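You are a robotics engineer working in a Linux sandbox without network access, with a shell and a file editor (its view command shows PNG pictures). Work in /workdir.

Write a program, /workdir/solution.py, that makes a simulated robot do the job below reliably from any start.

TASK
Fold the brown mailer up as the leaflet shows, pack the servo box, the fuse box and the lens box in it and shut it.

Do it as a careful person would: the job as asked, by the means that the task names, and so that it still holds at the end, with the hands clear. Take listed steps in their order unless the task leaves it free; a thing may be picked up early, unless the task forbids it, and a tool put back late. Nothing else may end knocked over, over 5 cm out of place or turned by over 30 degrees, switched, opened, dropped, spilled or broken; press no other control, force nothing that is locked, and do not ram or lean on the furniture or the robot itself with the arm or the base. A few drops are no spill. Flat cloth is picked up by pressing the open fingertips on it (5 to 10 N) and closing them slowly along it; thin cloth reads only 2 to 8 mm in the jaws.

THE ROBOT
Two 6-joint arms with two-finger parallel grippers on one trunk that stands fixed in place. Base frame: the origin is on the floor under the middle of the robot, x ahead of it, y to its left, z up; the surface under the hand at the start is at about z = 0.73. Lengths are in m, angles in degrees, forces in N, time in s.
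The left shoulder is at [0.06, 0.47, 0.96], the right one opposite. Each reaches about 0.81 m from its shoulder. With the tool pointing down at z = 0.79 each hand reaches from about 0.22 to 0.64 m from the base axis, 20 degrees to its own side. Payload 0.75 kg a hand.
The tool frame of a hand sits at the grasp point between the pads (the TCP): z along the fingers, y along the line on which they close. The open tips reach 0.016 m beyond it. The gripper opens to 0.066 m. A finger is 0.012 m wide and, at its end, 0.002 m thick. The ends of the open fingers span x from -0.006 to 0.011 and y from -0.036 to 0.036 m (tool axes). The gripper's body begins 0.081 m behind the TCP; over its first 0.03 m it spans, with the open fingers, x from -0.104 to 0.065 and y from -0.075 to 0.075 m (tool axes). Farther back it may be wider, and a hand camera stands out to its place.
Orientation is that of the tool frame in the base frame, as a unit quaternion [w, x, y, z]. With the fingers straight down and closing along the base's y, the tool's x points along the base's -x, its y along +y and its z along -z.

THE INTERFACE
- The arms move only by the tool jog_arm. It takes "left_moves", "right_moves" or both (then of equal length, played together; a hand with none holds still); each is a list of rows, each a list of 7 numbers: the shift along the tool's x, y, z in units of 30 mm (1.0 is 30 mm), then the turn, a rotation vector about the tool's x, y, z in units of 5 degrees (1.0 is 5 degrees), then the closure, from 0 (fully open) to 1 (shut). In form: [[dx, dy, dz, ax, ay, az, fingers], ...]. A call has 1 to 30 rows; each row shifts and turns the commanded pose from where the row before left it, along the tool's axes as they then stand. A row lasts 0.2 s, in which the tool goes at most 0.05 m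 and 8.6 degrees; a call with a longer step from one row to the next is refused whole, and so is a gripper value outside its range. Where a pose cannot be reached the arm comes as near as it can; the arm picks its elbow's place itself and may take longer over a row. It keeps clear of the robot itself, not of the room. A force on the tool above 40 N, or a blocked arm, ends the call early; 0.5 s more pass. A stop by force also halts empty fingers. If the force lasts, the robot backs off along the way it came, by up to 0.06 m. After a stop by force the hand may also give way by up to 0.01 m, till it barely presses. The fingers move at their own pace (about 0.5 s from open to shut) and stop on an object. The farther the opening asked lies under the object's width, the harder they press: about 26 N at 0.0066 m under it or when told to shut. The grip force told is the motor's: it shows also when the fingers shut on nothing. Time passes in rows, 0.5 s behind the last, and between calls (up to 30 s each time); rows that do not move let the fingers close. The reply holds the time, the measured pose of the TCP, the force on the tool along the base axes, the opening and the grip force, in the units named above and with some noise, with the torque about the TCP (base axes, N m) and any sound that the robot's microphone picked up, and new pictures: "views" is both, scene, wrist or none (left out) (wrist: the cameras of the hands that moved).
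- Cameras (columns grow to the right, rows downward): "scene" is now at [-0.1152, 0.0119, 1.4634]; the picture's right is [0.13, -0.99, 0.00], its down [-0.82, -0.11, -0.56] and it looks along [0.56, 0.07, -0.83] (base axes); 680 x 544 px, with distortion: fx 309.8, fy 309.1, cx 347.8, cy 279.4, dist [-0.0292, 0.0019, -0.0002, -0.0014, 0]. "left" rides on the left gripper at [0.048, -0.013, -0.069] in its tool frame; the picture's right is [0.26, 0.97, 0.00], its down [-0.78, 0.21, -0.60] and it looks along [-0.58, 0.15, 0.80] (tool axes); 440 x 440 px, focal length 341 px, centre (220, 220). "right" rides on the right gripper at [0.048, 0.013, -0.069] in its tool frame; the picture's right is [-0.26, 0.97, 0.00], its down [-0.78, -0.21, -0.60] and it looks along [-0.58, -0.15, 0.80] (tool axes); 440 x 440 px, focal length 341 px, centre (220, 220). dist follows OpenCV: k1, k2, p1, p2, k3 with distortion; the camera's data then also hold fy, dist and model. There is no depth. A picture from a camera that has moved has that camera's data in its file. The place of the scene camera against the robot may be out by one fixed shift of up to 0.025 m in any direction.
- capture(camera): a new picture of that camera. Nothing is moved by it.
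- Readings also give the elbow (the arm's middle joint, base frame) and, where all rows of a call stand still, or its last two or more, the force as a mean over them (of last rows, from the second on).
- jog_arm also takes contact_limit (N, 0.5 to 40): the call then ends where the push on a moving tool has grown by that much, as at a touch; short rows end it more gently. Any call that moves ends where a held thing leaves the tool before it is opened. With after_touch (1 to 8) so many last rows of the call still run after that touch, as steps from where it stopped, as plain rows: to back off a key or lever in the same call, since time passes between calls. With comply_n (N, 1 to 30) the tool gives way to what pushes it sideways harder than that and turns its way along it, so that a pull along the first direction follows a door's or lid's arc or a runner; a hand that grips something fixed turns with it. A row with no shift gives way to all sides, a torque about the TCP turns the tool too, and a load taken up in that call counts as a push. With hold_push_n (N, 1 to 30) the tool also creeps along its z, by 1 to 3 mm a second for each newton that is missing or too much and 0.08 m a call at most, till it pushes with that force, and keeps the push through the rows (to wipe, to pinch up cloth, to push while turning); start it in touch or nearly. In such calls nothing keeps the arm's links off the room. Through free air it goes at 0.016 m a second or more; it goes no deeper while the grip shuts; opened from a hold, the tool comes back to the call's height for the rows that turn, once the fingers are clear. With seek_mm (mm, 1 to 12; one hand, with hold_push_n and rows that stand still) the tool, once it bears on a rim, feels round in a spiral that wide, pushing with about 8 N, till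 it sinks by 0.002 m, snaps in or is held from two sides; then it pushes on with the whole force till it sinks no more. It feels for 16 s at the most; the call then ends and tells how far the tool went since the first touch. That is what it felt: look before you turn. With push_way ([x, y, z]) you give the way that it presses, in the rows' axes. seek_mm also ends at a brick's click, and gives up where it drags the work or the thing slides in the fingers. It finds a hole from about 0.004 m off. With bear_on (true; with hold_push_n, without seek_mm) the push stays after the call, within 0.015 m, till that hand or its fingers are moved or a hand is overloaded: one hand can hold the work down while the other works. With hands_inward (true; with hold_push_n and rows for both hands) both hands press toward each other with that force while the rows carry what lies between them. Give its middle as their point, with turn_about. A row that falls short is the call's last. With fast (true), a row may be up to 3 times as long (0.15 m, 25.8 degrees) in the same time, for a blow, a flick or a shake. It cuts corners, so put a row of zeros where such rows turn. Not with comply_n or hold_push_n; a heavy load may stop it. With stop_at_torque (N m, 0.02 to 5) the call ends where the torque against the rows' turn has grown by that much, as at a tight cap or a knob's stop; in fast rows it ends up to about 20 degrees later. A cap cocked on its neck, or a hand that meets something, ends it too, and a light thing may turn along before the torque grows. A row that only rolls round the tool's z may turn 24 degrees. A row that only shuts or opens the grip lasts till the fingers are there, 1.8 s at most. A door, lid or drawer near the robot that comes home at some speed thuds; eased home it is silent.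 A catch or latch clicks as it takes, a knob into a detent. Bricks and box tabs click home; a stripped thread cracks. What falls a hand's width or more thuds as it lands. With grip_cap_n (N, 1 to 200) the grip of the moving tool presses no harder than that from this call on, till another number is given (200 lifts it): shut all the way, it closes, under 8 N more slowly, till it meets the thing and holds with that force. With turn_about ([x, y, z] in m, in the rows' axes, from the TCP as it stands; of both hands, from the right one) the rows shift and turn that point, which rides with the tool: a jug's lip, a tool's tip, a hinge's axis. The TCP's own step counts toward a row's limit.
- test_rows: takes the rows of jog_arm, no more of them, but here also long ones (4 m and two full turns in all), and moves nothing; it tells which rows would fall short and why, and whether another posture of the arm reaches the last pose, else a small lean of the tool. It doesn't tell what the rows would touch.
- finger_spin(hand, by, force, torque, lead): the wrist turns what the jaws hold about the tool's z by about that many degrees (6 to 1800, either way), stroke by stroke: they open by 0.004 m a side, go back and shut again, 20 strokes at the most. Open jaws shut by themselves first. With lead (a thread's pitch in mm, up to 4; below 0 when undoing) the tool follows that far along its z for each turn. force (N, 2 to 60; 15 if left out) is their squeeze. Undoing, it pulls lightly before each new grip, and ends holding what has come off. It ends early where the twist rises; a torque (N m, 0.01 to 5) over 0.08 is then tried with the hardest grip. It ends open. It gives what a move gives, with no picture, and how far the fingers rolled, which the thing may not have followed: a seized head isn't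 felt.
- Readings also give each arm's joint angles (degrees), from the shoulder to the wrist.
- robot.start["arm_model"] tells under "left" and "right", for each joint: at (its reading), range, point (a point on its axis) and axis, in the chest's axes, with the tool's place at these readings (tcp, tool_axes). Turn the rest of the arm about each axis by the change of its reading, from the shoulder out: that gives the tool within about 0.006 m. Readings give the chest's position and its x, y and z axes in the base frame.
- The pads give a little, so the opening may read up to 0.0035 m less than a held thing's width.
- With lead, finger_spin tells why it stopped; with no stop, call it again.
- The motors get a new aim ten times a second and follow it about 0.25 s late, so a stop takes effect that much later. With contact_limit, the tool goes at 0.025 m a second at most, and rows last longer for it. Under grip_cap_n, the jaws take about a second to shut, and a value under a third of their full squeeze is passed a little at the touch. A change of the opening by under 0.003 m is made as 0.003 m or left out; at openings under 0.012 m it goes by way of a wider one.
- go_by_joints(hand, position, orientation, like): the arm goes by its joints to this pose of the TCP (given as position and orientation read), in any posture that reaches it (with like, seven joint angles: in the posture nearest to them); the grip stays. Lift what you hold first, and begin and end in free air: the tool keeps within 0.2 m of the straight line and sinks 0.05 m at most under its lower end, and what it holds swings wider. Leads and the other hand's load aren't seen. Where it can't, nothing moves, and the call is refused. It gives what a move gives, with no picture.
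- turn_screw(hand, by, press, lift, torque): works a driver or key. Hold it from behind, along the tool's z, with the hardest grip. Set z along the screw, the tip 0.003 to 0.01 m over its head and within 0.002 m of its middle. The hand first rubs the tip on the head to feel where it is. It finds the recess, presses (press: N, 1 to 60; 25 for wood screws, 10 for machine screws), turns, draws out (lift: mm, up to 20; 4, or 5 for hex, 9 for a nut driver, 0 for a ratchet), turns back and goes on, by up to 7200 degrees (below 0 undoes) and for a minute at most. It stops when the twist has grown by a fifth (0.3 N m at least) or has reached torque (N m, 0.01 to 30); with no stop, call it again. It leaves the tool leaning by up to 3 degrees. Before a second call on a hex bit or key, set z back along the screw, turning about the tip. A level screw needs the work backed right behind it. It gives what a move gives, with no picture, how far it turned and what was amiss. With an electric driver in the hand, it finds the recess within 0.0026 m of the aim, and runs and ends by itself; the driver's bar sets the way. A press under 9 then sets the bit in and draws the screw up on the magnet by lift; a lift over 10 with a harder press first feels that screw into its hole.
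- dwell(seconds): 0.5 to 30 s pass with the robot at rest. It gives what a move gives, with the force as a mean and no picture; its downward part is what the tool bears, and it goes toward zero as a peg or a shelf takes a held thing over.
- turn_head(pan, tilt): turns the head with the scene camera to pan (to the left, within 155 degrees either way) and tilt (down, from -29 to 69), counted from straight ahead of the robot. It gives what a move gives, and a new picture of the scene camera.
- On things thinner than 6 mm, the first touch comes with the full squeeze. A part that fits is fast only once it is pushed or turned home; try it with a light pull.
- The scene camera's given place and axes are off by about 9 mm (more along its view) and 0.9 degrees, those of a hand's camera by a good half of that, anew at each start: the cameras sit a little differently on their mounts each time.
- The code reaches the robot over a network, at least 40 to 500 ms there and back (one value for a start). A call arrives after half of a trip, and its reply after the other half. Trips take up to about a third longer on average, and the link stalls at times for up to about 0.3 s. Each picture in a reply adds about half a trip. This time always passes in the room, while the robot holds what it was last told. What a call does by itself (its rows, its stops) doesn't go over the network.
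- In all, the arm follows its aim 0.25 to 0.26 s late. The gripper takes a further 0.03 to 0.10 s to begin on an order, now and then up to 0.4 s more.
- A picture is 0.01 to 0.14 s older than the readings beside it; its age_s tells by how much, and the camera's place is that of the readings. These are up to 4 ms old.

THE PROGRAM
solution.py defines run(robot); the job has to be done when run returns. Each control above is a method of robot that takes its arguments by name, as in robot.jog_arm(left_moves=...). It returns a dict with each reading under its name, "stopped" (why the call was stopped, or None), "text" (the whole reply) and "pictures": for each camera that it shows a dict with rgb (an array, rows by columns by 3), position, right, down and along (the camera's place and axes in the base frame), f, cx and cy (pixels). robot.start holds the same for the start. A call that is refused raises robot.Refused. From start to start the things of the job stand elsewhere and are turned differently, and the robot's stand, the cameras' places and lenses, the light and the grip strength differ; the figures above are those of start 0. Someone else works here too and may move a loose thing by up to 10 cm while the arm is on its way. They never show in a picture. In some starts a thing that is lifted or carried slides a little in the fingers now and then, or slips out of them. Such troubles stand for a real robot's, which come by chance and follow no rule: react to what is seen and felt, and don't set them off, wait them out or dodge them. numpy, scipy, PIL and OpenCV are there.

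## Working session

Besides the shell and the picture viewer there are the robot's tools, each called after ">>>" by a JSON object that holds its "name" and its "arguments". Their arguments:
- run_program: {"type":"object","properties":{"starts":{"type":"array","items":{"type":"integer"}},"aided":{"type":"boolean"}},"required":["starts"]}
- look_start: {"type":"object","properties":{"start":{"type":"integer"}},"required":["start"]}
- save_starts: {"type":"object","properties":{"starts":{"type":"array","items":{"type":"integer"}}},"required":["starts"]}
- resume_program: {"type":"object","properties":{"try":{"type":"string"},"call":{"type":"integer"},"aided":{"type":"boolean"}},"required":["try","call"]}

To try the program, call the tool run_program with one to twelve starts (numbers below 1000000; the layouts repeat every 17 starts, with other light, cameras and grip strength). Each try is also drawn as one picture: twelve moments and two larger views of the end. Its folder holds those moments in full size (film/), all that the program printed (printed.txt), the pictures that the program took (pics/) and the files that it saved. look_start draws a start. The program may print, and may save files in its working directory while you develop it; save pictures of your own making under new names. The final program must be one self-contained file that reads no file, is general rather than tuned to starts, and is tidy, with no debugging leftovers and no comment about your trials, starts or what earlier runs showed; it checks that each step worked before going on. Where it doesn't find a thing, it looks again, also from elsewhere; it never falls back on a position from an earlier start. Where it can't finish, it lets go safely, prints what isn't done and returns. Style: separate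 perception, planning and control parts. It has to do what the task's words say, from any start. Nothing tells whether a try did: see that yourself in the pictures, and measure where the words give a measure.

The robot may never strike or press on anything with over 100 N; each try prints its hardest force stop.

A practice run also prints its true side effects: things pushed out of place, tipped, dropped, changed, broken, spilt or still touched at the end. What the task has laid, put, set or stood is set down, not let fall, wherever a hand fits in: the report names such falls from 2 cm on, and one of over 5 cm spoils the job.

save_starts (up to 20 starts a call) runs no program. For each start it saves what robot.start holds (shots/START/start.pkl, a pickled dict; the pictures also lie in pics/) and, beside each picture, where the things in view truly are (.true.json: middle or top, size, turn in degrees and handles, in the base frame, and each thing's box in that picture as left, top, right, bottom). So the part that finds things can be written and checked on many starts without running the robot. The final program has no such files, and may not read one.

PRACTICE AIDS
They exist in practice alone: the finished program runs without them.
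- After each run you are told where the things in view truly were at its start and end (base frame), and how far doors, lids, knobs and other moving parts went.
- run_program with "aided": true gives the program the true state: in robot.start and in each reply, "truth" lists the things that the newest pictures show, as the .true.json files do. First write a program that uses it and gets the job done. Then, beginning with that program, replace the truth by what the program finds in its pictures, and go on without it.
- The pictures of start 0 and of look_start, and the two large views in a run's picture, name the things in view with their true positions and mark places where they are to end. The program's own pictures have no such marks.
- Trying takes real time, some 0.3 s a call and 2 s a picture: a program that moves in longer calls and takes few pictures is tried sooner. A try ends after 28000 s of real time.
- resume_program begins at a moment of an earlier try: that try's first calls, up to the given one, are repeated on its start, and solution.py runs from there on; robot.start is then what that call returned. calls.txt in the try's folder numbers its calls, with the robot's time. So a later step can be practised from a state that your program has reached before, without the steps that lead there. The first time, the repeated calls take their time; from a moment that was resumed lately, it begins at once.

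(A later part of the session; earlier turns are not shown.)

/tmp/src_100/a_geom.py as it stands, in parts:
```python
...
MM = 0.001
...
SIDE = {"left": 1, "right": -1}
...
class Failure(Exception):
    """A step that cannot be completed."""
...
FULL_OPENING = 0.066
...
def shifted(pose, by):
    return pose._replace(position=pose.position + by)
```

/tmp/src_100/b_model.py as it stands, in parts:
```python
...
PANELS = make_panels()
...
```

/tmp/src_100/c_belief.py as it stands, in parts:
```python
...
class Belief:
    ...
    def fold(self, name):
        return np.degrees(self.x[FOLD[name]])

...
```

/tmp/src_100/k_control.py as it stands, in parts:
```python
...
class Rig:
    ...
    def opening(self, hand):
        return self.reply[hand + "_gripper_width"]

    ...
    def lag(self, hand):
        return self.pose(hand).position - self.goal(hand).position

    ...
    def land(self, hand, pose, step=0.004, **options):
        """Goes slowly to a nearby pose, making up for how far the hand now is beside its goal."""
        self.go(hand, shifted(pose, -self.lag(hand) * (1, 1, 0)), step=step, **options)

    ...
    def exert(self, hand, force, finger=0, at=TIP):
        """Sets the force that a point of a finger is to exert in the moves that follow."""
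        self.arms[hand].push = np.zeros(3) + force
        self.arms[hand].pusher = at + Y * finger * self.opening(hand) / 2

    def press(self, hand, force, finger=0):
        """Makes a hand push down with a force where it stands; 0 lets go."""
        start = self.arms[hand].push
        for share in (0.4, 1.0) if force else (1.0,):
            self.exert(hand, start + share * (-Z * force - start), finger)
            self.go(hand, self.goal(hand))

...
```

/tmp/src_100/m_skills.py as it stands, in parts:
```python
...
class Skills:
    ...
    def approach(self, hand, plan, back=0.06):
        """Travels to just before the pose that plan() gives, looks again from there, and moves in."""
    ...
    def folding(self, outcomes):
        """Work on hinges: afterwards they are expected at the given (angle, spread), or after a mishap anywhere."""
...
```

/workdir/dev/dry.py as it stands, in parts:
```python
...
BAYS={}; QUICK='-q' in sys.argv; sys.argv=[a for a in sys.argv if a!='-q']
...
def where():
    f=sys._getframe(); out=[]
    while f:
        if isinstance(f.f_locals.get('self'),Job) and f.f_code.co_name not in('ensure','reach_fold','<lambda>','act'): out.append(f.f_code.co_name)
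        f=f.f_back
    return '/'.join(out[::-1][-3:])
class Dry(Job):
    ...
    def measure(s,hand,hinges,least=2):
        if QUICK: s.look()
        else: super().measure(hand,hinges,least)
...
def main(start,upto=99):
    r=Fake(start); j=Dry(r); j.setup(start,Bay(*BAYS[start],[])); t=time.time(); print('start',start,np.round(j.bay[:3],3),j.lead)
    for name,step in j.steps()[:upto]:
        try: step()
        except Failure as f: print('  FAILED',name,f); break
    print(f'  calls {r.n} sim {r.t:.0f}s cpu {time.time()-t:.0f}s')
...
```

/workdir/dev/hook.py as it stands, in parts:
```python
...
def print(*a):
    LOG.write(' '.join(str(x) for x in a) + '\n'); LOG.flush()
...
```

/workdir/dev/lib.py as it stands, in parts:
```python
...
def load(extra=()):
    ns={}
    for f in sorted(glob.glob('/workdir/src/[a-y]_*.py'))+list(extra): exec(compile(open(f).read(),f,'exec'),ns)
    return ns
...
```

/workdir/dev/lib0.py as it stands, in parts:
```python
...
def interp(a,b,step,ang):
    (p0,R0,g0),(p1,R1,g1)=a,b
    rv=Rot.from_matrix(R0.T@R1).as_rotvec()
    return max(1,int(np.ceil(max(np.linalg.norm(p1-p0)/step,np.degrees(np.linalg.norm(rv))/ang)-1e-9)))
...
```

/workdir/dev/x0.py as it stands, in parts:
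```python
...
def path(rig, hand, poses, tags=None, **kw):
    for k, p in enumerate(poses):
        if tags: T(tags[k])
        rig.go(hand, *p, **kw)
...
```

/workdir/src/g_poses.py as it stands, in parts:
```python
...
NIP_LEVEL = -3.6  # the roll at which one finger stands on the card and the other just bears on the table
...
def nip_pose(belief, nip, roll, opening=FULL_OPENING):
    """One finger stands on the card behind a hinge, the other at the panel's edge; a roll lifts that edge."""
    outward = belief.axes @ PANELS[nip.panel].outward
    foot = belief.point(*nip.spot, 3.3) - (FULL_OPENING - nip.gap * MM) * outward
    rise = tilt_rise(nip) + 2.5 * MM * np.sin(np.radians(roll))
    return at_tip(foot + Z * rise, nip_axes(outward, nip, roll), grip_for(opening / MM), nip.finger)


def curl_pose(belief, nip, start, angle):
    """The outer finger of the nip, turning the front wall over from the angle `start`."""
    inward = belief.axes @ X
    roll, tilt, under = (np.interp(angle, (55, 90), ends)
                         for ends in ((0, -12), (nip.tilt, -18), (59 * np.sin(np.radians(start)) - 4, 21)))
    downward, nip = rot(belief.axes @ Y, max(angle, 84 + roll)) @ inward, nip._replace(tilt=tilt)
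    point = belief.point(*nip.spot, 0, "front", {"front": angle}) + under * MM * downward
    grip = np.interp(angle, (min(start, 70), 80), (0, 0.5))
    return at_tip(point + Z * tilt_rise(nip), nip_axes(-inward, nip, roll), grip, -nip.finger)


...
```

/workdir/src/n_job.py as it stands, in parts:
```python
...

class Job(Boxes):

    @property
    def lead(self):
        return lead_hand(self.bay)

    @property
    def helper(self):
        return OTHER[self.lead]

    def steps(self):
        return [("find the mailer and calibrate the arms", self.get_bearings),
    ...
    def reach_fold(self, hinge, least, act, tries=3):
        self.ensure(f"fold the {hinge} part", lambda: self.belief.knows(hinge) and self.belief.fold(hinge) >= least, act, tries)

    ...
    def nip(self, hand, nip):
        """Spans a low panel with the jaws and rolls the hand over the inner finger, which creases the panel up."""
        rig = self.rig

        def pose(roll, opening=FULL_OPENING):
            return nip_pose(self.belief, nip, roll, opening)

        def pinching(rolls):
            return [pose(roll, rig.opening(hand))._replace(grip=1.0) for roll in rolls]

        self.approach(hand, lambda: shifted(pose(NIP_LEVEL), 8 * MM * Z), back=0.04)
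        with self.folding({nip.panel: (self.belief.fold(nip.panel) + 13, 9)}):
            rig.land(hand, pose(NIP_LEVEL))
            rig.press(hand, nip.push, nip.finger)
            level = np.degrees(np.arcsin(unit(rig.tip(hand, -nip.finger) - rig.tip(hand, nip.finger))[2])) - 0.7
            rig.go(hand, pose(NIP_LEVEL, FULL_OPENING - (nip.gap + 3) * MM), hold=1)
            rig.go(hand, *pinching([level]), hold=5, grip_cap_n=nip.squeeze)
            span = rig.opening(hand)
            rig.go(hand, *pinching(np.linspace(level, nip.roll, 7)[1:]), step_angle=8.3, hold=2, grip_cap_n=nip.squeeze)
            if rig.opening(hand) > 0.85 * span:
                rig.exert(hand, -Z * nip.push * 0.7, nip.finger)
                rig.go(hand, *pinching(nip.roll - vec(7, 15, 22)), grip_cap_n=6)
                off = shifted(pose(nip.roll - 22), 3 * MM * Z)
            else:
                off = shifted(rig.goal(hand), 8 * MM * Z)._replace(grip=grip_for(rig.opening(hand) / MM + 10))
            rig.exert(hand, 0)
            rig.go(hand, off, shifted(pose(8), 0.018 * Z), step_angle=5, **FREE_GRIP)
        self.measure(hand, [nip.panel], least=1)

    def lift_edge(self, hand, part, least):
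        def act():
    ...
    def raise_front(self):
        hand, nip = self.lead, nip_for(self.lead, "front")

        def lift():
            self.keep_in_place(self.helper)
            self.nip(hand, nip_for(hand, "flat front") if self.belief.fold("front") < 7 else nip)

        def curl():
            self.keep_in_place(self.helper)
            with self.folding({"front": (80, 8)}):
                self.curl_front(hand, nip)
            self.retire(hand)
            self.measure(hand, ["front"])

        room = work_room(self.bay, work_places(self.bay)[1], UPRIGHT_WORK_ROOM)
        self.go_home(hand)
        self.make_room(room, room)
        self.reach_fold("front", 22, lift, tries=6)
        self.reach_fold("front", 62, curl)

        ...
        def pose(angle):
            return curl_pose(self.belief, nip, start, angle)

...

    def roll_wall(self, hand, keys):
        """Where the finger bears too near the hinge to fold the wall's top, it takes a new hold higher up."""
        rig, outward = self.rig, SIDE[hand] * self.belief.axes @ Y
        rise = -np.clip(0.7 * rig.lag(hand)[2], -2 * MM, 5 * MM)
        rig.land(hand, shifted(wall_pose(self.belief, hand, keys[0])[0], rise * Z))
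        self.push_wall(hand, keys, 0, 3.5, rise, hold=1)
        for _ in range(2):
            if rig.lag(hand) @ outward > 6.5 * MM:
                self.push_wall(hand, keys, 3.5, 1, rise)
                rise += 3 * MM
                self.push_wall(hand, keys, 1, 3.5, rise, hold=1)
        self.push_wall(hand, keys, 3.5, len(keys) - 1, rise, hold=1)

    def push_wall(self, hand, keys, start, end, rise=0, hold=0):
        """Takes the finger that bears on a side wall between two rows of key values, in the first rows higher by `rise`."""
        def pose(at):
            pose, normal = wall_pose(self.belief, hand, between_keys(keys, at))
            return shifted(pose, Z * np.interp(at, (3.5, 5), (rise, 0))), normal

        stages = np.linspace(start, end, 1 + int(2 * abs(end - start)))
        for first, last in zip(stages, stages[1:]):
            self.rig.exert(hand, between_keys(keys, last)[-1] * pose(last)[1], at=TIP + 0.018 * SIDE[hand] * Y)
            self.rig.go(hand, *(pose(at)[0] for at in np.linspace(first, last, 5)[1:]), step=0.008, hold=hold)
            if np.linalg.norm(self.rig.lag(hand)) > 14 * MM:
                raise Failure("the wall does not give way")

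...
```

```bash
cd /workdir; export OMP_NUM_THREADS=1; dev/E <<'X'
sub('n_job.py','''        def pose(roll, opening=FULL_OPENING):
            return nip_pose(self.belief, nip, roll, opening)
''','''        def pose(roll, opening=FULL_OPENING):
            return shifted(nip_pose(self.belief, nip, roll, opening), aside)
''','''        self.approach(hand, lambda: shifted(pose(NIP_LEVEL), 8 * MM * Z), back=0.04)
        with self.folding({nip.panel: (self.belief.fold(nip.panel) + 13, 9)}):
            rig.land(hand, pose(NIP_LEVEL))
            rig.press(hand, nip.push, nip.finger)
''','''        self.approach(hand, lambda: shifted(nip_pose(self.belief, nip, NIP_LEVEL), 8 * MM * Z), back=0.04)
        hinge = self.belief.axes @ PANELS[nip.panel].axis
        aside, push = -(rig.lag(hand) @ hinge) * hinge, nip.push + min(3 * self.slipped_nips, 8)
        with self.folding({nip.panel: (self.belief.fold(nip.panel) + 13, 9)}):
            rig.land(hand, nip_pose(self.belief, nip, NIP_LEVEL))
            rig.press(hand, push, nip.finger)
''','''            if rig.opening(hand) > 0.85 * span:
                rig.exert(hand, -Z * nip.push * 0.7, nip.finger)
''','''            self.slipped_nips = self.slipped_nips + 1 if span < FULL_OPENING / 2 + 2 * MM else 0
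            if rig.opening(hand) > 0.85 * span:
                rig.exert(hand, -Z * nip.push * 0.7, nip.finger)
''','self.reach_fold("front", 22, lift, tries=6)','self.reach_fold("front", 17, lift, tries=7)')
sub('g_poses.py','(59 * np.sin(np.radians(start)) - 4, 21)','(min(59 * np.sin(np.radians(start)) - 4, 18), 21)','np.interp(angle, (min(start, 70), 80), (0, 0.5))','np.interp(angle, (25, 80), (0, 0.5))')
X
grep -n "nip" runs/100_start29/log.txt | sed -n 1,400p | awk '/raise the front/{f=1} 1' | grep -n "" | sed -n 1,0p; awk '/STEP raise the front/{f=1} f' runs/100_start29/log.txt | grep -v near | sed -n 1,32p | cut -c1-170; echo; awk '/STEP raise the front/{f=1} f' runs/100_start32/log.txt | grep "nip" | sed -n 1,16p | cut -c1-170; sed -n '/class Dry/,$p' dev/dry.py | tail -32
```

```text
1:97:#119 nip/approach/travel l:-2,190,68 e-2,-1,-1 F-2,5,2 w65.7/0 | M277,-35,1 
== 244 t=548 STEP raise the front wall M272,-28,-1 b=80 li=21 rw=2
#245 go_home/travel r:1,-373,215 e-1,-2,2 F4,2,0 w66.1/0 | M272,-28,-1 b=80 li=21
#247 inspect/travel/retire l:6,183,78 e0,1,2 F4,-4,-4 w65.7/0 | M272,-27,-1 b=79 li=21
#248 check_boxes/inspect/travel l:91,199,118 e-2,3,-1 F-4,3,2 w65.7/0 | M272,-27,-1 b=79 li=21 ri=25
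#249 SIGHT make_room/check_boxes/inspect left lens True 395,170,24 true 391,171,739,-156
== 249 t=568 move the boxes out of the way M272,-27,-1 b=79 li=21 ri=25
#250 transfer/pick/travel l:114,201,77 e-1,-0,0 F7,-5,-4 w53.6/0 | M272,-27,-1 b=79 li=21 ri=25
#251 SIGHT park/transfer/pick left lens True 395,169,24 true 391,171,739,-156
#252 park/transfer/pick l:113,203,32 e-1,2,-0 F1,-0,2 w53.6/0 | M272,-27,-1 b=79 li=21
#253 transfer/pick/land l:115,200,7 e-1,1,-0 F-5,5,2 w53.6/0 | M272,-27,-1 b=79 li=21
#254 transfer/pick/grip l:116,199,6 e0,0,-1 F-2,3,1 w35.3/12 | M272,-27,-1 b=79 li=21
#255 make_room/park/transfer l:114,203,32 e-1,2,1 F5,-6,-5 w35.3/12 | M272,-27,-1 b=79 li=21
#256 make_room/park/transfer l:196,210,36 e0,2,-0 F-5,4,1 w35.3/12 | M272,-27,-1 b=79 li=21
#257 make_room/park/transfer l:196,210,34 e1,2,-0 F-5,4,2 w35.3/12 | M272,-27,-1 b=79 li=21
#258 park/transfer/land l:193,208,12 e-1,1,-0 F0,-0,2 w35.3/13 | M272,-27,-1 b=79 li=21
#259 park/transfer/land l:196,208,7 e-0,0,0 F-8,5,2 w35.3/12 | M272,-27,-1 b=79 li=21
#260 park/transfer/grip l:197,208,6 e0,0,-0 F-6,3,2 w41.4/0 | M272,-27,-1 b=79 li=21
#261 make_room/park/transfer l:195,209,77 e1,1,-0 F1,-1,-4 w54.3/0 | M272,-27,-1 b=79 li=21
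#262 SIGHT make_room/park/transfer left lens True 477,175,0 true 473,175,739,-180
== 262 t=589 fold the front part M272,-27,-1 b=79 li=21
== 262 t=589 tow the mailer M272,-27,-1 b=79 li=21
#263 tow/go_home/travel l:-17,432,212 e-0,4,-1 F4,-2,0 w66.1/0 | M272,-27,-1 b=79 li=21 rw=2 ri=25
#264 bear_on/approach/travel l:-1,167,83 e-0,0,-0 F-2,4,2 w3.4/0 | M272,-27,-1 b=79 li=21
#266 LOOK tow/bear_on/approach left 1.1s dP3.7,-1.1,-0.2 
#267 tow/bear_on/approach l:-0,136,12 e-0,1,-1 F-2,3,4 w3.4/0 | M272,-27,-1 b=79 li=21
#268 tow/bear_on/land l:-0,135,5 e-0,1,0 F-2,3,5 w3.4/0 | M272,-27,-1 b=79 li=21
#269 tow/bear_on/press l:0,135,4 e0,1,-1 F3,-1,6 w3.4/0 | M272,-27,-1 b=79 li=21
#270 tow/bear_on/press l:0,135,4 e0,1,-1 F2,-3,12 w3.4/0 | M272,-27,-1 b=79 li=21
#271 bear_on/approach/travel r:-0,-169,84 e-1,-2,-0 F1,-0,3 w3.4/0 | M272,-27,-1 b=79 li=21 rw=2 ri=25
#273 LOOK tow/bear_on/approach right 1.0s dP4.4,-1.2,-0.1 
#274 tow/bear_on/approach r:-3,-137,15 e-3,-2,2 F-2,-2,4 w3.4/0 | M272,-27,-1 b=79 li=21 rw=2 ri=25
#275 tow/bear_on/land r:1,-135,6 e-1,-2,1 F-3,-2,5 w3.4/0 | M272,-27,-1 b=79 li=21 rw=2 ri=25

#268 nip/approach/travel l:-90,-27,70 e-2,0,0 F-3,8,0 w66.0/0 | M369,15,0 b=72 ri=27
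#270 LOOK lift/nip/approach left 1.0s dP10.1,4.2,0.4 
#271 lift/nip/approach l:-88,-33,10 e-2,2,0 F-3,7,4 w66.0/0 | M369,15,0 b=72 ri=27
#272 lift/nip/land l:-85,-38,3 e-1,-1,1 F-5,7,3 w66.0/0 | M369,15,0 b=72 ri=27
#273 lift/nip/press l:-85,-37,2 e-1,0,-0 F1,-3,8 w65.7/0 | M369,15,0 b=72 ri=27
#274 lift/nip/press l:-85,-36,2 e-1,1,-0 F5,-11,14 w65.4/0 | M369,15,0 b=72 ri=27
#275 lift/nip l:-87,-32,2 e-3,3,-1 F4,-12,8 w59.4/0 | M369,15,0 b=72 ri=27
#276 lift/nip l:-88,-30,2 e-5,4,-1 F-2,0,11 w54.4/10 | M369,15,0 b=72 ri=27
#277 lift/nip l:-74,-29,10 e3,6,-8 F-1,1,15 w29.0/0 | M369,15,0 b=72 ri=27
#278 lift/nip l:-89,-36,28 e-3,-1,1 F5,-9,-4 w66.0/0 | M369,15,0 b=72 ri=27
#281 LOOK lift/nip/measure left 2.9s dP10.2,5.6,0.3 
#282 nip/approach/travel l:-92,-28,70 e-3,-1,1 F-3,8,1 w66.0/0 | M369,15,0 b=72 ri=27
#284 LOOK lift/nip/approach left 1.1s dP10.0,5.4,0.4 
#285 lift/nip/approach l:-89,-36,10 e-3,-1,0 F-4,8,3 w66.0/0 | M369,15,0 b=72 ri=27
#286 lift/nip/land l:-83,-34,3 e-0,-0,1 F-5,7,3 w66.0/0 | M369,15,0 b=72 ri=27
#287 lift/nip/press l:-83,-33,2 e-0,1,0 F3,-6,7 w65.7/0 | M369,15,0 b=72 ri=27
    def look(s,*h,slip=0,earlier=()):
        for k in FOLD.values(): s.belief.reset(k,s.belief.x[k],0.01 if s.belief.x[k] else 1e-4)
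        s.belief.reset(POSE,s.belief.x[POSE],1e-3)
        for c in h: s.last_views[c]=s.last_views[c].imagined({k:read_joints(s.rig.reply,k) for k in SIDE},{k:s.rig.opening(k) for k in SIDE})
        return Outcome(0,s.belief,set(),set())
    def find_box(s,name):
        if not s.inspect(name,s.true[name].place): raise Failure('cannot inspect '+name)
    def sight_box(s,hand,name,near): s.boxes[name]=s.true[name]; return True
    def check_boxes(s,names): [s.box(n) for n in names]
    def measure(s,hand,hinges,least=2):
        if QUICK: s.look()
        else: super().measure(hand,hinges,least)
    def holds(s,h,w): return True
    def lock_wall(s,hand): super().lock_wall(hand); s.rig.clicks+=2
    def transfer(s,name,grasp,target,inside=False):
        print(f'   {"pack" if inside else "PARK"} {name} {tuple(grasp)} {s.boxes[name].place[:2].round(3)} -> {target.place[:2].round(3)} {target.yaw%180:.0f}')
        old=s.pick; 
        def pick(n,g):
            ok=old(n,g); s.true[name]=target; return ok
        s.pick=pick
        try: super().transfer(name,grasp,target,inside)
        finally: del s.pick
def main(start,upto=99):
    r=Fake(start); j=Dry(r); j.setup(start,Bay(*BAYS[start],[])); t=time.time(); print('start',start,np.round(j.bay[:3],3),j.lead)
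    for name,step in j.steps()[:upto]:
        try: step()
        except Failure as f: print('  FAILED',name,f); break
    print(f'  calls {r.n} sim {r.t:.0f}s cpu {time.time()-t:.0f}s')
if __name__=='__main__':
    BAYS.update(pickle.load(open('/workdir/dev/bays.pkl','rb')))
    upto=int(sys.argv[1])
    for s in sys.argv[2:]: main(int(s),upto)
```

```bash
cd /workdir; export OMP_NUM_THREADS=1; dev/E <<'X'
sub('n_job.py','''            self.slipped_nips = self.slipped_nips + 1 if span < FULL_OPENING / 2 + 2 * MM else 0
''','','''        hinge = self.belief.axes @ PANELS[nip.panel].axis
        aside, push = -(rig.lag(hand) @ hinge) * hinge, nip.push + min(3 * self.slipped_nips, 8)
        with self.folding({nip.panel: (self.belief.fold(nip.panel) + 13, 9)}):
''','''        hinge, before = self.belief.axes @ PANELS[nip.panel].axis, self.belief.fold(nip.panel)
        aside, push = -(rig.lag(hand) @ hinge) * hinge, nip.push + min(3 * self.vain_nips, 8)
        with self.folding({nip.panel: (before + 13, 9)}):
''','''        self.measure(hand, [nip.panel], least=1)
''','''        self.measure(hand, [nip.panel], least=1)
        self.vain_nips = self.vain_nips + 1 if self.belief.fold(nip.panel) < before + 3 else 0
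''','''class Job(Boxes):

''','''class Job(Boxes):
    vain_nips = 0  # how many nips in a row have slipped off; the next one bears down harder for each

''')
X
grep -n "axis" src/b_model.py | head; (timeout 500 python3 dev/dry.py -q 99 0 1 2>&1 | cut -c1-160 | head -40)
```

```text
17:        self.axis = np.cross(self.outward, Z)
67:        folded = rotation @ turn(panel.axis, folds[name])
start 0 [-0.228  0.402  0.655] left
   PARK servo ('right', 0, -12) [ 0.516 -0.097] -> [ 0.538 -0.108] 90
   PARK fuse ('left', 0, 0) [0.496 0.279] -> [0.5   0.292] 0
While trying to lock the left wall: the wall does not give way.
While trying to lock the left wall: the wall does not give way.
While trying to lock the left wall: the wall does not give way.
While trying to lock the left wall: the wall does not give way.
While trying to lock the left wall: the wall does not give way.
  FAILED fold and lock one side wall could not lock the left wall
  calls 392 sim 946s cpu 22s
start 1 [-0.328  0.302  0.605] right
   PARK servo ('right', 0, 0) [ 0.427 -0.268] -> [ 0.525 -0.271] 90
While trying to lock the right wall: the wall does not give way.
While trying to lock the right wall: the wall does not give way.
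While trying to lock the right wall: the wall does not give way.
While trying to lock the right wall: the wall does not give way.
While trying to lock the right wall: the wall does not give way.
  FAILED fold and lock one side wall could not lock the right wall
  calls 385 sim 923s cpu 21s
```

```bash
cd /workdir; export OMP_NUM_THREADS=1; cat /tmp/roll2.py | head -30; python3 /tmp/roll2.py | cut -c1-220 | head -40
```

```text
import re,sys,glob,numpy as np
for d in sorted(glob.glob('runs/091_start*'))+sorted(glob.glob('runs/100_start*')):
    L=open(d+'/log.txt').read().split('\n'); cur=[]; n=0
    for i,l in enumerate(L):
        if 'fold_wall/push_wall' in l and l.startswith('#'):
            m=re.search(r' ([lr]):(-?\d+),(-?\d+),(-?\d+) e(-?\d+),(-?\d+),(-?\d+)',l); h=m.group(1); s=1 if h=='l' else -1
            t=re.search(f' {h}t=(-?\d+)',l); ii=re.search(f' {h}i=(-?\d+)',l)
            cur.append((h,int(m.group(4)),s*int(m.group(6)),int(t.group(1)) if t else 0,int(ii.group(1)) if ii else 0))
        elif cur and l.startswith('#') and 'push_wall' not in l:
            ok='click' in ' '.join(L[i:i+22]); n+=1
            if len(cur)>7 and cur[0][3]<20 and n<4: print(d[5:8],d[14:].ljust(2),cur[0][0],'*' if ok else 'x',' '.join(f'z{c[1]}e{c[2]:+d} {c[3]}/{c[4]}'.ljust(14) for c in cur[3:9]))
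            cur=[]
091 0  l * z72e-2 6/34    z70e+0 11/44   z67e+1 21/58   z65e+2 30/61   z63e+5 47/61   z60e+6 59/60  
091 0  r * z69e+1 10/26   z67e+1 29/34   z63e+2 54/34   z61e+4 72/31   z59e+7 87/31   z58e+7 89/31  
091 1  r * z71e+0 7/28    z69e+1 16/40   z66e+1 37/45   z65e+3 47/43   z59e+8 83/37   z58e+7 84/37  
091 1  l * z70e-1 9/27    z69e+0 20/36   z65e+0 42/39   z64e+2 53/37   z60e+7 83/32   z59e+5 84/32  
091 10 r x z71e-2 7/36    z69e+0 14/49   z66e+1 30/58   z64e+2 46/55   z60e+8 78/48   z59e+7 78/48  
091 10 l * z70e-1 9/29    z68e-1 23/38   z65e+0 47/40   z63e+2 60/37   z59e+6 86/34   z59e+6 87/34  
091 12 r * z71e-2 9/28    z70e+0 17/37   z66e+0 39/41   z65e+2 45/40   z60e+8 80/34   z60e+8 82/34  
091 12 l * z71e-2 9/28    z69e-1 21/37   z66e+0 38/39   z64e+2 56/37   z60e+7 82/34   z60e+7 82/34  
091 13 r * z71e-1 6/27    z70e+0 13/38   z67e+1 28/45   z67e+3 35/45   z60e+8 78/38   z60e+8 78/37  
091 13 l * z71e+0 8/28    z69e+1 18/40   z66e+2 40/43   z64e+3 57/39   z60e+8 84/36   z59e+8 84/35  
091 14 l * z68e-1 10/25   z67e+0 25/31   z63e+0 60/29   z62e+2 75/28   z60e+3 89/28   z59e+3 90/29  
091 14 r * z71e-1 9/26    z69e+0 21/34   z66e+1 44/37   z64e+2 60/34   z60e+7 85/31   z59e+7 86/31  
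091 16 r * z71e+0 6/23    z70e+2 14/34   z67e+2 35/38   z66e+4 48/38   z61e+7 82/31   z61e+7 82/31  
091 16 l * z70e+0 9/30    z68e+1 20/39   z64e+2 43/42   z62e+3 63/38   z59e+7 82/36   z59e+8 83/36  
091 2  r x z73e-1 3/33    z71e+0 10/45   z69e+2 14/59   z67e+4 14/74   z65e+6 14/95   z63e+6 14/105 
091 3  l x z67e-1 15/31   z66e+0 35/32   z63e+2 59/30   z60e+3 81/29   z59e+5 90/29   z58e+5 92/29  
091 5  l * z70e+0 6/33    z68e+1 14/48   z67e+4 23/55   z65e+4 38/54   z60e+6 74/47   z59e+9 76/45  
091 5  r * z69e+0 10/37   z67e+2 23/46   z64e+3 46/46   z64e+5 54/45   z60e+7 81/42   z58e+8 83/42  
091 7  r * z70e-1 6/33    z69e+1 12/46   z66e+1 28/58   z66e+3 36/58   z60e+8 73/50   z60e+8 73/50  
091 7  l * z70e-1 7/28    z69e+1 16/39   z65e+1 39/43   z64e+3 49/42   z59e+6 83/36   z59e+8 83/35  
091 8  l * z70e-1 6/26    z70e+0 14/37   z67e+2 34/40   z65e+3 50/38   z61e+5 84/33   z60e+6 87/32  
091 8  r * z70e-1 6/35    z68e+1 15/50   z65e+2 40/51   z62e+3 63/47   z61e+5 72/46   z59e+6 78/46  
100 19 r * z67e+0 6/21    z67e+1 15/29   z66e+2 34/31   z66e+3 45/31   z64e+4 63/29   z61e+5 85/27  
100 19 l * z66e+0 4/29    z66e+2 10/30   z66e+5 14/33   z66e+5 30/34   z65e+5 54/34   z62e+6 77/34  
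100 20 l x z66e+0 3/21    z64e+3 3/20    z65e+6 4/20    z65e+9 5/20    z66e+10 7/22   z67e+12 9/23  
100 20 l * z66e-1 2/21    z66e+0 8/21    z67e+3 12/23   z68e+4 15/25   z69e+6 14/26   z69e+7 17/26  
100 20 r * z67e-1 8/21    z67e+1 10/23   z67e+1 32/30   z66e+3 45/30   z65e+4 58/30   z62e+5 78/26  
100 21 l x z64e+1 4/27    z64e+3 6/27    z64e+7 6/27    z65e+9 6/27    z66e+11 6/27   z66e+12 7/27  
100 21 l x z66e+0 6/28    z66e+2 11/29   z64e+6 7/28    z65e+9 6/28    z66e+11 5/28   z66e+12 6/28  
100 21 l x z64e+1 4/27    z64e+3 6/27    z64e+6 5/27    z65e+9 5/27    z66e+11 5/27   z66e+11 6/27  
100 22 l * z66e-1 4/21    z66e+0 9/21    z67e+3 14/23   z65e+2 48/27   z64e+3 65/27   z61e+4 91/24  
100 22 r * z67e+0 6/31    z68e+2 12/38   z67e+3 25/45   z66e+4 39/45   z65e+5 55/39   z62e+6 78/38  
100 23 l x z66e-1 4/21    z65e+3 5/21    z65e+6 4/21    z66e+8 5/21    z67e+10 8/21   z68e+11 10/22 
100 23 l x z66e+1 2/21    z65e+4 5/21    z65e+7 6/21    z66e+9 6/21    z67e+11 9/21   z67e+12 10/22 
100 23 l x z64e+1 4/20    z65e+3 7/20    z65e+7 7/20    z66e+9 8/20    z67e+10 9/21   z68e+11 10/22 
100 25 l x z68e-1 5/21    z68e+1 10/26   z64e+8 4/20    z65e+10 5/20   z66e+12 8/21   z67e+13 10/22 
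100 25 l * z66e+1 5/20    z66e+2 10/22   z67e+4 13/24   z67e+4 35/28   z65e+5 57/28   z62e+6 82/25  
100 25 r * z66e+0 4/30    z67e+2 10/32   z67e+3 21/37   z66e+3 44/37   z65e+5 59/37   z62e+6 81/35  
100 26 l x z63e+1 3/20    z63e+4 6/20    z64e+7 7/20    z65e+9 8/20    z66e+11 9/20   z67e+12 11/21 
100 26 l x z65e+1 6/20    z66e+3 9/20    z66e+6 14/22   z67e+7 30/26   z64e+6 61/26   z64e+8 66/26  /tmp/roll2.py:7: SyntaxWarning: invalid escape sequence '\d'
  t=re.search(f' {h}t=(-?\d+)',l); ii=re.search(f' {h}i=(-?\d+)',l)
/tmp/roll2.py:7: SyntaxWarning: invalid escape sequence '\d'
  t=re.search(f' {h}t=(-?\d+)',l); ii=re.search(f' {h}i=(-?\d+)',l)
```

```bash
cd /workdir; export OMP_NUM_THREADS=1; dev/E <<'X'
sub('n_job.py','''            if np.linalg.norm(self.rig.lag(hand)) > 14 * MM:
''','''            if self.outward_lag(hand) > 11.5 * MM:
''','''        rig, outward = self.rig, SIDE[hand] * self.belief.axes @ Y
        rise = ''','''        rig = self.rig
        rise = ''','''            if rig.lag(hand) @ outward > 6.5 * MM:
''','''            if self.outward_lag(hand) > 6.5 * MM:
''','''    def roll_wall(self, hand, keys):
''','''    def outward_lag(self, hand):
        return SIDE[hand] * self.rig.lag(hand) @ self.belief.axes @ Y

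    def roll_wall(self, hand, keys):
''')
X
(timeout 550 python3 dev/dry.py -q 99 0 1 2>&1 | cut -c1-160 | head -40) & (timeout 550 python3 dev/dry.py -q 99 7 11 2>&1 | cut -c1-160 | head -40); wait
```

```text
start 0 [-0.228  0.402  0.655] left
   PARK servo ('right', 0, -12) [ 0.516 -0.097] -> [ 0.538 -0.108] 90
   PARK fuse ('left', 0, 0) [0.496 0.279] -> [0.5   0.292] 0
While trying to lock the left wall: the wall does not give way.
While trying to lock the left wall: the wall does not give way.
While trying to lock the left wall: the wall does not give way.
While trying to lock the left wall: the wall does not give way.
While trying to lock the left wall: the wall does not give way.
  FAILED fold and lock one side wall could not lock the left wall
  calls 513 sim 1142s cpu 23s
start 1 [-0.328  0.302  0.605] right
   PARK servo ('right', 0, 0) [ 0.427 -0.268] -> [ 0.525 -0.271] 90
While trying to lock the right wall: the wall does not give way.
While trying to lock the right wall: the wall does not give way.
While trying to lock the right wall: the wall does not give way.
While trying to lock the right wall: the wall does not give way.
While trying to lock the right wall: the wall does not give way.
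  FAILED fold and lock one side wall could not lock the right wall
  calls 500 sim 1106s cpu 23s
start 7 [-0.378  0.252  0.655] right
   PARK servo ('right', 0, 0) [ 0.503 -0.252] -> [ 0.525 -0.246] 90
While trying to lock the left wall: the wall does not give way.
While trying to lock the left wall: the wall does not give way.
While trying to lock the left wall: the wall does not give way.
While trying to lock the left wall: the wall does not give way.
While trying to lock the left wall: the wall does not give way.
  FAILED fold and lock the other side wall could not lock the left wall
  calls 596 sim 1301s cpu 31s
start 11 [-0.178  0.452  0.605] left
   PARK servo ('right', 0, 0) [ 0.326 -0.127] -> [ 0.488 -0.146] 0
While trying to lock the right wall: the wall does not give way.
While trying to lock the right wall: the wall does not give way.
While trying to lock the right wall: the wall does not give way.
While trying to lock the right wall: the wall does not give way.
While trying to lock the right wall: the wall does not give way.
  FAILED fold and lock the other side wall could not lock the right wall
  calls 605 sim 1301s cpu 28s
```

```bash
cd /workdir; export OMP_NUM_THREADS=1; cat > /tmp/dbg.py <<'X'
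import sys; sys.argv=['x','-q']; sys.path.insert(0,'/workdir/dev')
import dry; from dry import *
old=Job.outward_lag
def ol(s,h):
    v=old(s,h); print('   ',where(),h,(s.rig.lag(h)*1000).round(1),s.rig.arms[h].push.round(1),np.degrees(s.rig.arms[h].joints).round()); return v
Job.outward_lag=ol
Job.recover=lambda s: sys.exit()
BAYS.update(pickle.load(open('/workdir/dev/bays.pkl','rb')))
main(0,7)
X
python3 /tmp/dbg.py | tail -22 | cut -c1-170
```

```text
    fold_wall/roll_wall/push_wall left [-3.5 -3.5  2.9] [ 0.  -2.3 -1.9] [-50.  24. 110.  14.  25. 122.]
    fold_wall/roll_wall/push_wall left [-3.3 -4.7  3.8] [ 0.  -2.7 -1.4] [-47.  23. 113.   5.  22. 123.]
    fold_wall/roll_wall/push_wall left [-2.8 -5.3  4.5] [ 0.  -2.9 -0.8] [-44.  22. 115.  -5.  21. 127.]
    fold_wall/roll_wall/push_wall left [-5.4 -8.4 -3.3] [ 0.  -2.7 -1.4] [-47.  22. 112.   5.  23. 123.]
    fold_wall/roll_wall/push_wall left [-5.6 -7.2 -4.5] [ 0.  -2.3 -1.9] [-50.  24. 110.  14.  25. 122.]
    fold_wall/roll_wall/push_wall left [-8.9 -6.7 -8.2] [ 0.  -3.  -5.2] [-52.  25. 109.  19.  27. 115.]
    fold_wall/roll_wall/push_wall left [ -9.2   0.9 -14.1] [ 0.  -1.7 -8.8] [-53.  26. 108.  25.  30. 110.]
    fold_wall/roll_wall/push_wall left [ -5.2   6.9 -14.5] [ 0.   0.4 -8. ] [-54.  28. 106.  28.  33. 106.]
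    lock_side/fold_wall/roll_wall left [ -5.2   6.9 -14.5] [ 0.   0.4 -8. ] [-54.  28. 106.  28.  33. 106.]
    fold_wall/roll_wall/push_wall left [-7.3  4.5 -6.9] [ 0.  -1.7 -8.8] [-53.  26. 108.  25.  30. 110.]
    fold_wall/roll_wall/push_wall left [-6.9 -3.1 -0.9] [ 0.  -3.  -5.2] [-52.  25. 109.  19.  27. 115.]
    fold_wall/roll_wall/push_wall left [-3.5 -3.5  2.9] [ 0.  -2.3 -1.9] [-50.  24. 110.  14.  25. 122.]
    fold_wall/roll_wall/push_wall left [-3.3 -4.6  3.8] [ 0.  -2.7 -1.4] [-47.  22. 112.   5.  23. 123.]
    fold_wall/roll_wall/push_wall left [-2.9 -5.3  4.5] [ 0.  -2.9 -0.8] [-44.  22. 115.  -5.  21. 126.]
    fold_wall/roll_wall/push_wall left [-5.4 -8.4 -3.3] [ 0.  -2.7 -1.4] [-47.  22. 112.   5.  23. 123.]
    fold_wall/roll_wall/push_wall left [-5.5 -7.2 -4.5] [ 0.  -2.3 -1.9] [-50.  23. 110.  13.  26. 122.]
    fold_wall/roll_wall/push_wall left [-8.9 -6.8 -8.3] [ 0.  -3.  -5.2] [-52.  25. 109.  19.  28. 116.]
    fold_wall/roll_wall/push_wall left [ -9.2   0.8 -14.2] [ 0.  -1.7 -8.8] [-53.  26. 108.  24.  30. 110.]
    fold_wall/roll_wall/push_wall left [ -5.2   6.9 -14.5] [ 0.   0.4 -8. ] [-54.  27. 106.  28.  34. 106.]
    fold_wall/roll_wall/push_wall left [ -1.8  11.1 -13.7] [ 0.   2.  -6.7] [-54.  29. 104.  31.  37. 102.]
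    fold_wall/roll_wall/push_wall left [  0.4  11.6 -11.7] [ 0.   2.7 -4.8] [-55.  30. 103.  32.  38. 101.]
While trying to lock the left wall: the wall does not give way.
```

```bash
cd /workdir; export OMP_NUM_THREADS=1; dev/E <<'X'
sub('n_job.py','''            if self.outward_lag(hand) > 11.5 * MM:
                raise Failure("the wall does not give way")
''','','''        rig = self.rig
        rise = ''','''        rig, outward = self.rig, SIDE[hand] * self.belief.axes @ Y
        rise = ''','''            if self.outward_lag(hand) > 6.5 * MM:
''','''            if rig.lag(hand) @ outward > 6.5 * MM:
''','''    def outward_lag(self, hand):
        return SIDE[hand] * self.rig.lag(hand) @ self.belief.axes @ Y

''','')
X
(timeout 550 python3 dev/dry.py -q 99 0 1 2>&1 | cut -c1-160 | head -40) & (timeout 550 python3 dev/dry.py -q 99 7 11 2>&1 | cut -c1-160 | head -40); wait; python3 dev/mk.py 99 RETRIES=8; rm -rf /tmp/src_101; cp -r src /tmp/src_101
```

```text
start 7 [-0.378  0.252  0.655] right
   PARK servo ('right', 0, 0) [ 0.503 -0.252] -> [ 0.525 -0.246] 90
   pack servo ('right', 0, 18) [ 0.525 -0.246] -> [ 0.386 -0.11 ] 0
   pack fuse ('left', 1, 26) [0.31  0.279] -> [ 0.406 -0.053] 90
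   pack lens ('left', 1, 10) [0.314 0.212] -> [ 0.361 -0.053] 90
  calls 542 sim 1261s cpu 31s
start 11 [-0.178  0.452  0.605] left
   PARK servo ('right', 0, 0) [ 0.326 -0.127] -> [ 0.488 -0.146] 0
   pack servo ('right', 2, 18) [ 0.488 -0.146] -> [0.386 0.035] 0
   pack fuse ('left', 1, 26) [0.284 0.432] -> [0.406 0.092] 90
   pack lens ('left', 1, 0) [0.463 0.411] -> [0.361 0.092] 90
  calls 554 sim 1279s cpu 36s
start 0 [-0.228  0.402  0.655] left
   PARK servo ('right', 0, -12) [ 0.516 -0.097] -> [ 0.538 -0.108] 90
   PARK fuse ('left', 0, 0) [0.496 0.279] -> [0.5   0.292] 0
   pack servo ('right', 2, 18) [ 0.538 -0.108] -> [ 0.386 -0.012] 0
   pack fuse ('left', 3, 26) [0.5   0.292] -> [0.406 0.045] 90
   pack lens ('left', 1, 0) [0.447 0.362] -> [0.361 0.045] 90
  calls 578 sim 1324s cpu 37s
start 1 [-0.328  0.302  0.605] right
   PARK servo ('right', 0, 0) [ 0.427 -0.268] -> [ 0.525 -0.271] 90
   pack servo ('right', 0, 18) [ 0.525 -0.271] -> [ 0.386 -0.06 ] 0
   pack fuse ('left', 1, 26) [0.395 0.26 ] -> [ 0.406 -0.003] 90
   PARK lens ('left', 2, 26) [0.242 0.288] -> [0.25  0.267] 135
   pack lens ('left', 3, 10) [0.25  0.267] -> [ 0.361 -0.003] 90
  calls 577 sim 1315s cpu 33s
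```

>>> {"name": "run_program", "arguments": {"starts": [21,23,27,29,35,17,24,28,31,33,37,39], "aided": true}}

```text
start 21: the program ran to its end; ended at 1777 s after 758 calls; force stops 0; side effects: none; picture: runs/101_start21/film.png
truly, at the start (base frame, m): brown mailer middle [0.306, 0.06, 0.731], turned -89.0 degrees; servo box middle [0.438, -0.231, 0.739], turned -18.0 degrees; brown mailer inside top [0.31, 0.06, 0.733], turned -89.0 degrees; fuse box middle [0.296, 0.345, 0.739], turned -11.0 degrees; lens box middle [0.403, 0.298, 0.739], turned 87.0 degrees; measuring glass middle [0.405, 0.43, 0.763], turned -70.0 degrees; brown mailer right outer wall middle [0.307, -0.063, 0.731], turned to -0.0 degrees (shut 90.0, open 0.0); brown mailer right wall top middle [0.307, -0.096, 0.731], turned to 0.0 degrees (shut 90.0, open 0.0); brown mailer right back ear middle [0.392, -0.054, 0.731], turned to 0.0 degrees (shut 90.0, open 0.0); brown mailer right inner wall middle [0.308, -0.128, 0.731], turned to 0.0 degrees (shut 90.0, open 0.0); glass cradle middle [0.51, 0.435, 0.742], turned -90.0 degrees; brown mailer right front ear middle [0.222, -0.056, 0.731], turned to -0.0 degrees (shut 90.0, open 0.0); brown mailer right lid wing middle [0.478, -0.042, 0.731], turned to 0.0 degrees (shut 90.0, open 0.0); brown mailer back wall middle [0.392, 0.061, 0.731], turned to -0.0 degrees (shut 90.0, open 0.0); brown mailer front wall middle [0.22, 0.059, 0.731], turned to 0.0 degrees (shut 90.0, open 0.0); brown mailer lid middle [0.476, 0.061, 0.731], turned to -0.0 degrees (shut 90.0, open 0.0)
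truly, at the end (base frame, m): measuring glass middle [0.405, 0.43, 0.763], turned -70.0 degrees; hopper cover middle [0.3, 0.495, 0.742], turned -90.0 degrees; clamp knob middle [0.28, 0.615, 0.741], turned -90.0 degrees; swing arm middle [0.359, 0.612, 0.741], turned -96.0 degrees; glass cradle middle [0.51, 0.435, 0.742], turned -90.0 degrees; brown mailer left wall top middle [0.379, 0.109, 0.791], turned to 90.0 degrees (shut 90.0, open 0.0); brown mailer left outer wall middle [0.379, 0.112, 0.761], turned to 89.5 degrees (shut 90.0, open 0.0); brown mailer left inner wall middle [0.379, 0.105, 0.762], turned to 89.3 degrees (shut 90.0, open 0.0); brown mailer left lid wing middle [0.379, 0.096, 0.767], turned to 102.8 degrees (shut 90.0, open 0.0); stand base middle [0.49, 0.605, 0.741], turned -90.0 degrees; brown mailer right wall top middle [0.375, -0.072, 0.791], turned to 87.4 degrees (shut 90.0, open 0.0); brown mailer right outer wall middle [0.375, -0.075, 0.761], turned to 89.5 degrees (shut 90.0, open 0.0); brown mailer right inner wall middle [0.376, -0.068, 0.762], turned to 91.9 degrees (shut 90.0, open 0.0); brown mailer front wall middle [0.32, 0.019, 0.761], turned to 89.5 degrees (shut 90.0, open 0.0); brown mailer lid middle [0.378, 0.018, 0.788], turned to 91.5 degrees (shut 90.0, open 0.0); brown mailer tuck flap middle [0.323, 0.019, 0.76], turned to 88.1 degrees (shut 90.0, open 0.0)
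truly, parts that move: brown mailer right outer wall turns from 90 (shut) to 0 (open) degrees: -0 at the start, -2.7 to 90.6 on the way, 89.5 at the end; brown mailer right wall top turns from 90 (shut) to 0 (open) degrees: 0 at the start, -1.1 to 98.2 on the way, 87.4 at the end; brown mailer right back ear turns from 90 (shut) to 0 (open) degrees: 0 at the start, -4.5 to 151 on the way, 89.5 at the end; brown mailer right inner wall turns from 90 (shut) to 0 (open) degrees: 0 at the start, 0 to 109.4 on the way, 91.9 at the end; brown mailer right front ear turns from 90 (shut) to 0 (open) degrees: -0 at the start, -5.6 to 163 on the way, 89.5 at the end; brown mailer right lid wing turns from 90 (shut) to 0 (open) degrees: 0 at the start, 0 to 172 on the way, 102.8 at the end; brown mailer back wall turns from 90 (shut) to 0 (open) degrees: -0 at the start, -0.1 to 137.7 on the way, 90.9 at the end; brown mailer front wall turns from 90 (shut) to 0 (open) degrees: 0 at the start, 0 to 138.7 on the way, 89.5 at the end
DONE

start 23: the program ran to its end; ended at 1951 s after 749 calls; force stops 0; side effects: none; picture: runs/101_start23/film.png
truly, at the start (base frame, m): brown mailer middle [0.344, 0.062, 0.731], turned -100.0 degrees; servo box middle [0.464, -0.163, 0.739], turned 73.0 degrees; brown mailer inside top [0.348, 0.061, 0.733], turned -100.0 degrees; fuse box middle [0.299, 0.354, 0.739], turned -173.0 degrees; lens box middle [0.423, 0.326, 0.739], turned 26.0 degrees; measuring glass middle [0.405, 0.43, 0.763], turned -70.0 degrees; brown mailer right front ear middle [0.241, -0.037, 0.731], turned to -0.0 degrees (shut 90.0, open 0.0); brown mailer right outer wall middle [0.322, -0.06, 0.731], turned to -0.0 degrees (shut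 90.0, open 0.0); glass cradle middle [0.51, 0.435, 0.742], turned -90.0 degrees; brown mailer right wall top middle [0.317, -0.092, 0.731], turned to 0.0 degrees (shut 90.0, open 0.0); brown mailer right inner wall middle [0.311, -0.124, 0.731], turned to 0.0 degrees (shut 90.0, open 0.0); brown mailer front wall middle [0.26, 0.077, 0.731], turned to 0.0 degrees (shut 90.0, open 0.0); brown mailer right back ear middle [0.407, -0.066, 0.731], turned to 0.0 degrees (shut 90.0, open 0.0); hopper cover middle [0.3, 0.495, 0.742], turned -90.0 degrees; brown mailer back wall middle [0.429, 0.046, 0.731], turned to -0.0 degrees (shut 90.0, open 0.0); brown mailer left inner wall middle [0.377, 0.247, 0.731], turned to 0.0 degrees (shut 90.0, open 0.0)
truly, at the end (base frame, m): hopper cover middle [0.3, 0.495, 0.742], turned -90.0 degrees; measuring glass middle [0.405, 0.43, 0.763], turned -70.0 degrees; clamp knob middle [0.28, 0.615, 0.741], turned -90.0 degrees; swing arm middle [0.359, 0.612, 0.741], turned -96.0 degrees; glass cradle middle [0.51, 0.435, 0.742], turned -90.0 degrees; brown mailer left wall top middle [0.384, 0.107, 0.791], turned to 83.8 degrees (shut 90.0, open 0.0); stand base middle [0.49, 0.605, 0.741], turned -90.0 degrees; brown mailer left outer wall middle [0.384, 0.11, 0.761], turned to 89.6 degrees (shut 90.0, open 0.0); brown mailer left inner wall middle [0.384, 0.103, 0.762], turned to 95.5 degrees (shut 90.0, open 0.0); brown mailer right wall top middle [0.382, -0.074, 0.79], turned to 95.0 degrees (shut 90.0, open 0.0); brown mailer left lid wing middle [0.384, 0.094, 0.767], turned to 102.8 degrees (shut 90.0, open 0.0); brown mailer right outer wall middle [0.382, -0.077, 0.761], turned to 89.6 degrees (shut 90.0, open 0.0);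 brown mailer right inner wall middle [0.382, -0.07, 0.761], turned to 85.2 degrees (shut 90.0, open 0.0); stopper rod middle [0.408, 0.79, 0.806], turned -90.0 degrees; brown mailer lid middle [0.384, 0.016, 0.788], turned to 91.4 degrees (shut 90.0, open 0.0); brown mailer front wall middle [0.326, 0.017, 0.761], turned to 89.4 degrees (shut 90.0, open 0.0)
truly, parts that move: brown mailer right front ear turns from 90 (shut) to 0 (open) degrees: -0 at the start, -5.6 to 162.5 on the way, 89.5 at the end; brown mailer right outer wall turns from 90 (shut) to 0 (open) degrees: -0 at the start, -3.2 to 90.7 on the way, 89.6 at the end; brown mailer right wall top turns from 90 (shut) to 0 (open) degrees: 0 at the start, -0.4 to 98.2 on the way, 95 at the end; brown mailer right inner wall turns from 90 (shut) to 0 (open) degrees: 0 at the start, 0 to 107 on the way, 85.2 at the end; brown mailer front wall turns from 90 (shut) to 0 (open) degrees: 0 at the start, 0 to 138.7 on the way, 89.4 at the end; brown mailer right back ear turns from 90 (shut) to 0 (open) degrees: 0 at the start, -4.6 to 153.2 on the way, 89.5 at the end; brown mailer back wall turns from 90 (shut) to 0 (open) degrees: -0 at the start, -0.1 to 137.8 on the way, 91 at the end; brown mailer left inner wall turns from 90 (shut) to 0 (open) degrees: 0 at the start, 0 to 105.8 on the way, 95.5 at the end
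DONE

start 27: the program ran to its end; ended at 1884 s after 812 calls; force stops 0; side effects: none; picture: runs/101_start27/film.png
truly, at the start (base frame, m): brown mailer middle [0.318, 0.015, 0.731], turned -116.0 degrees; servo box middle [0.341, -0.228, 0.739], turned 113.0 degrees; brown mailer inside top [0.321, 0.014, 0.733], turned -116.0 degrees; fuse box middle [0.52, 0.158, 0.739], turned 13.0 degrees; lens box middle [0.235, 0.292, 0.739], turned -89.0 degrees; brown mailer right back ear middle [0.344, -0.125, 0.731], turned to 0.0 degrees (shut 90.0, open 0.0); measuring glass middle [0.355, 0.38, 0.763], turned -70.0 degrees; brown mailer left inner wall middle [0.399, 0.185, 0.731], turned to 0.0 degrees (shut 90.0, open 0.0); brown mailer right outer wall middle [0.264, -0.095, 0.731], turned to -0.0 degrees (shut 90.0, open 0.0); brown mailer back wall middle [0.395, -0.022, 0.731], turned to -0.0 degrees (shut 90.0, open 0.0); brown mailer right lid wing middle [0.427, -0.152, 0.731], turned to 0.0 degrees (shut 90.0, open 0.0); brown mailer right wall top middle [0.25, -0.125, 0.731], turned to 0.0 degrees (shut 90.0, open 0.0); brown mailer left wall top middle [0.385, 0.156, 0.731], turned to 0.0 degrees (shut 90.0, open 0.0); glass cradle middle [0.46, 0.385, 0.742], turned -90.0 degrees; brown mailer right inner wall middle [0.236, -0.154, 0.731], turned to 0.0 degrees (shut 90.0, open 0.0); brown mailer lid middle [0.471, -0.059, 0.731], turned to -0.0 degrees (shut 90.0, open 0.0)
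truly, at the end (base frame, m): brown mailer middle [0.388, -0.031, 0.731], turned -90.0 degrees; servo box middle [0.394, -0.065, 0.742], turned -178.0 degrees; brown mailer inside top [0.392, -0.031, 0.733], turned -90.0 degrees; fuse box middle [0.413, -0.006, 0.742], turned 89.0 degrees; lens box middle [0.371, -0.008, 0.742], turned -89.0 degrees; measuring glass middle [0.355, 0.38, 0.763], turned -70.0 degrees; hopper cover middle [0.25, 0.445, 0.742], turned -90.0 degrees; clamp knob middle [0.23, 0.565, 0.741], turned -90.0 degrees; swing arm middle [0.309, 0.562, 0.741], turned -96.0 degrees; glass cradle middle [0.46, 0.385, 0.742], turned -90.0 degrees; stand base middle [0.44, 0.555, 0.741], turned -90.0 degrees; brown mailer right wall top middle [0.389, -0.122, 0.791], turned to 84.4 degrees (shut 90.0, open 0.0); brown mailer right outer wall middle [0.389, -0.125, 0.761], turned to 89.6 degrees (shut 90.0, open 0.0); brown mailer right inner wall middle [0.389, -0.118, 0.762], turned to 94.9 degrees (shut 90.0, open 0.0); brown mailer right lid wing middle [0.389, -0.109, 0.767], turned to 102.7 degrees (shut 90.0, open 0.0); brown mailer right back ear middle [0.42, -0.121, 0.759], turned to 89.5 degrees (shut 90.0, open 0.0)
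truly, parts that move: brown mailer right back ear turns from 90 (shut) to 0 (open) degrees: 0 at the start, -1.2 to 156.3 on the way, 89.5 at the end; brown mailer left inner wall turns from 90 (shut) to 0 (open) degrees: 0 at the start, 0 to 110.4 on the way, 88.5 at the end; brown mailer right outer wall turns from 90 (shut) to 0 (open) degrees: -0 at the start, -0.7 to 90.7 on the way, 89.6 at the end; brown mailer back wall turns from 90 (shut) to 0 (open) degrees: -0 at the start, -0.1 to 138.1 on the way, 91.1 at the end; brown mailer right lid wing turns from 90 (shut) to 0 (open) degrees: 0 at the start, -22.6 to 172 on the way, 102.7 at the end; brown mailer right wall top turns from 90 (shut) to 0 (open) degrees: 0 at the start, -0.6 to 98 on the way, 84.4 at the end; brown mailer left wall top turns from 90 (shut) to 0 (open) degrees: 0 at the start, -0.6 to 98.3 on the way, 90.8 at the end; brown mailer right inner wall turns from 90 (shut) to 0 (open) degrees: 0 at the start, 0 to 110.1 on the way, 94.9 at the end
DONE

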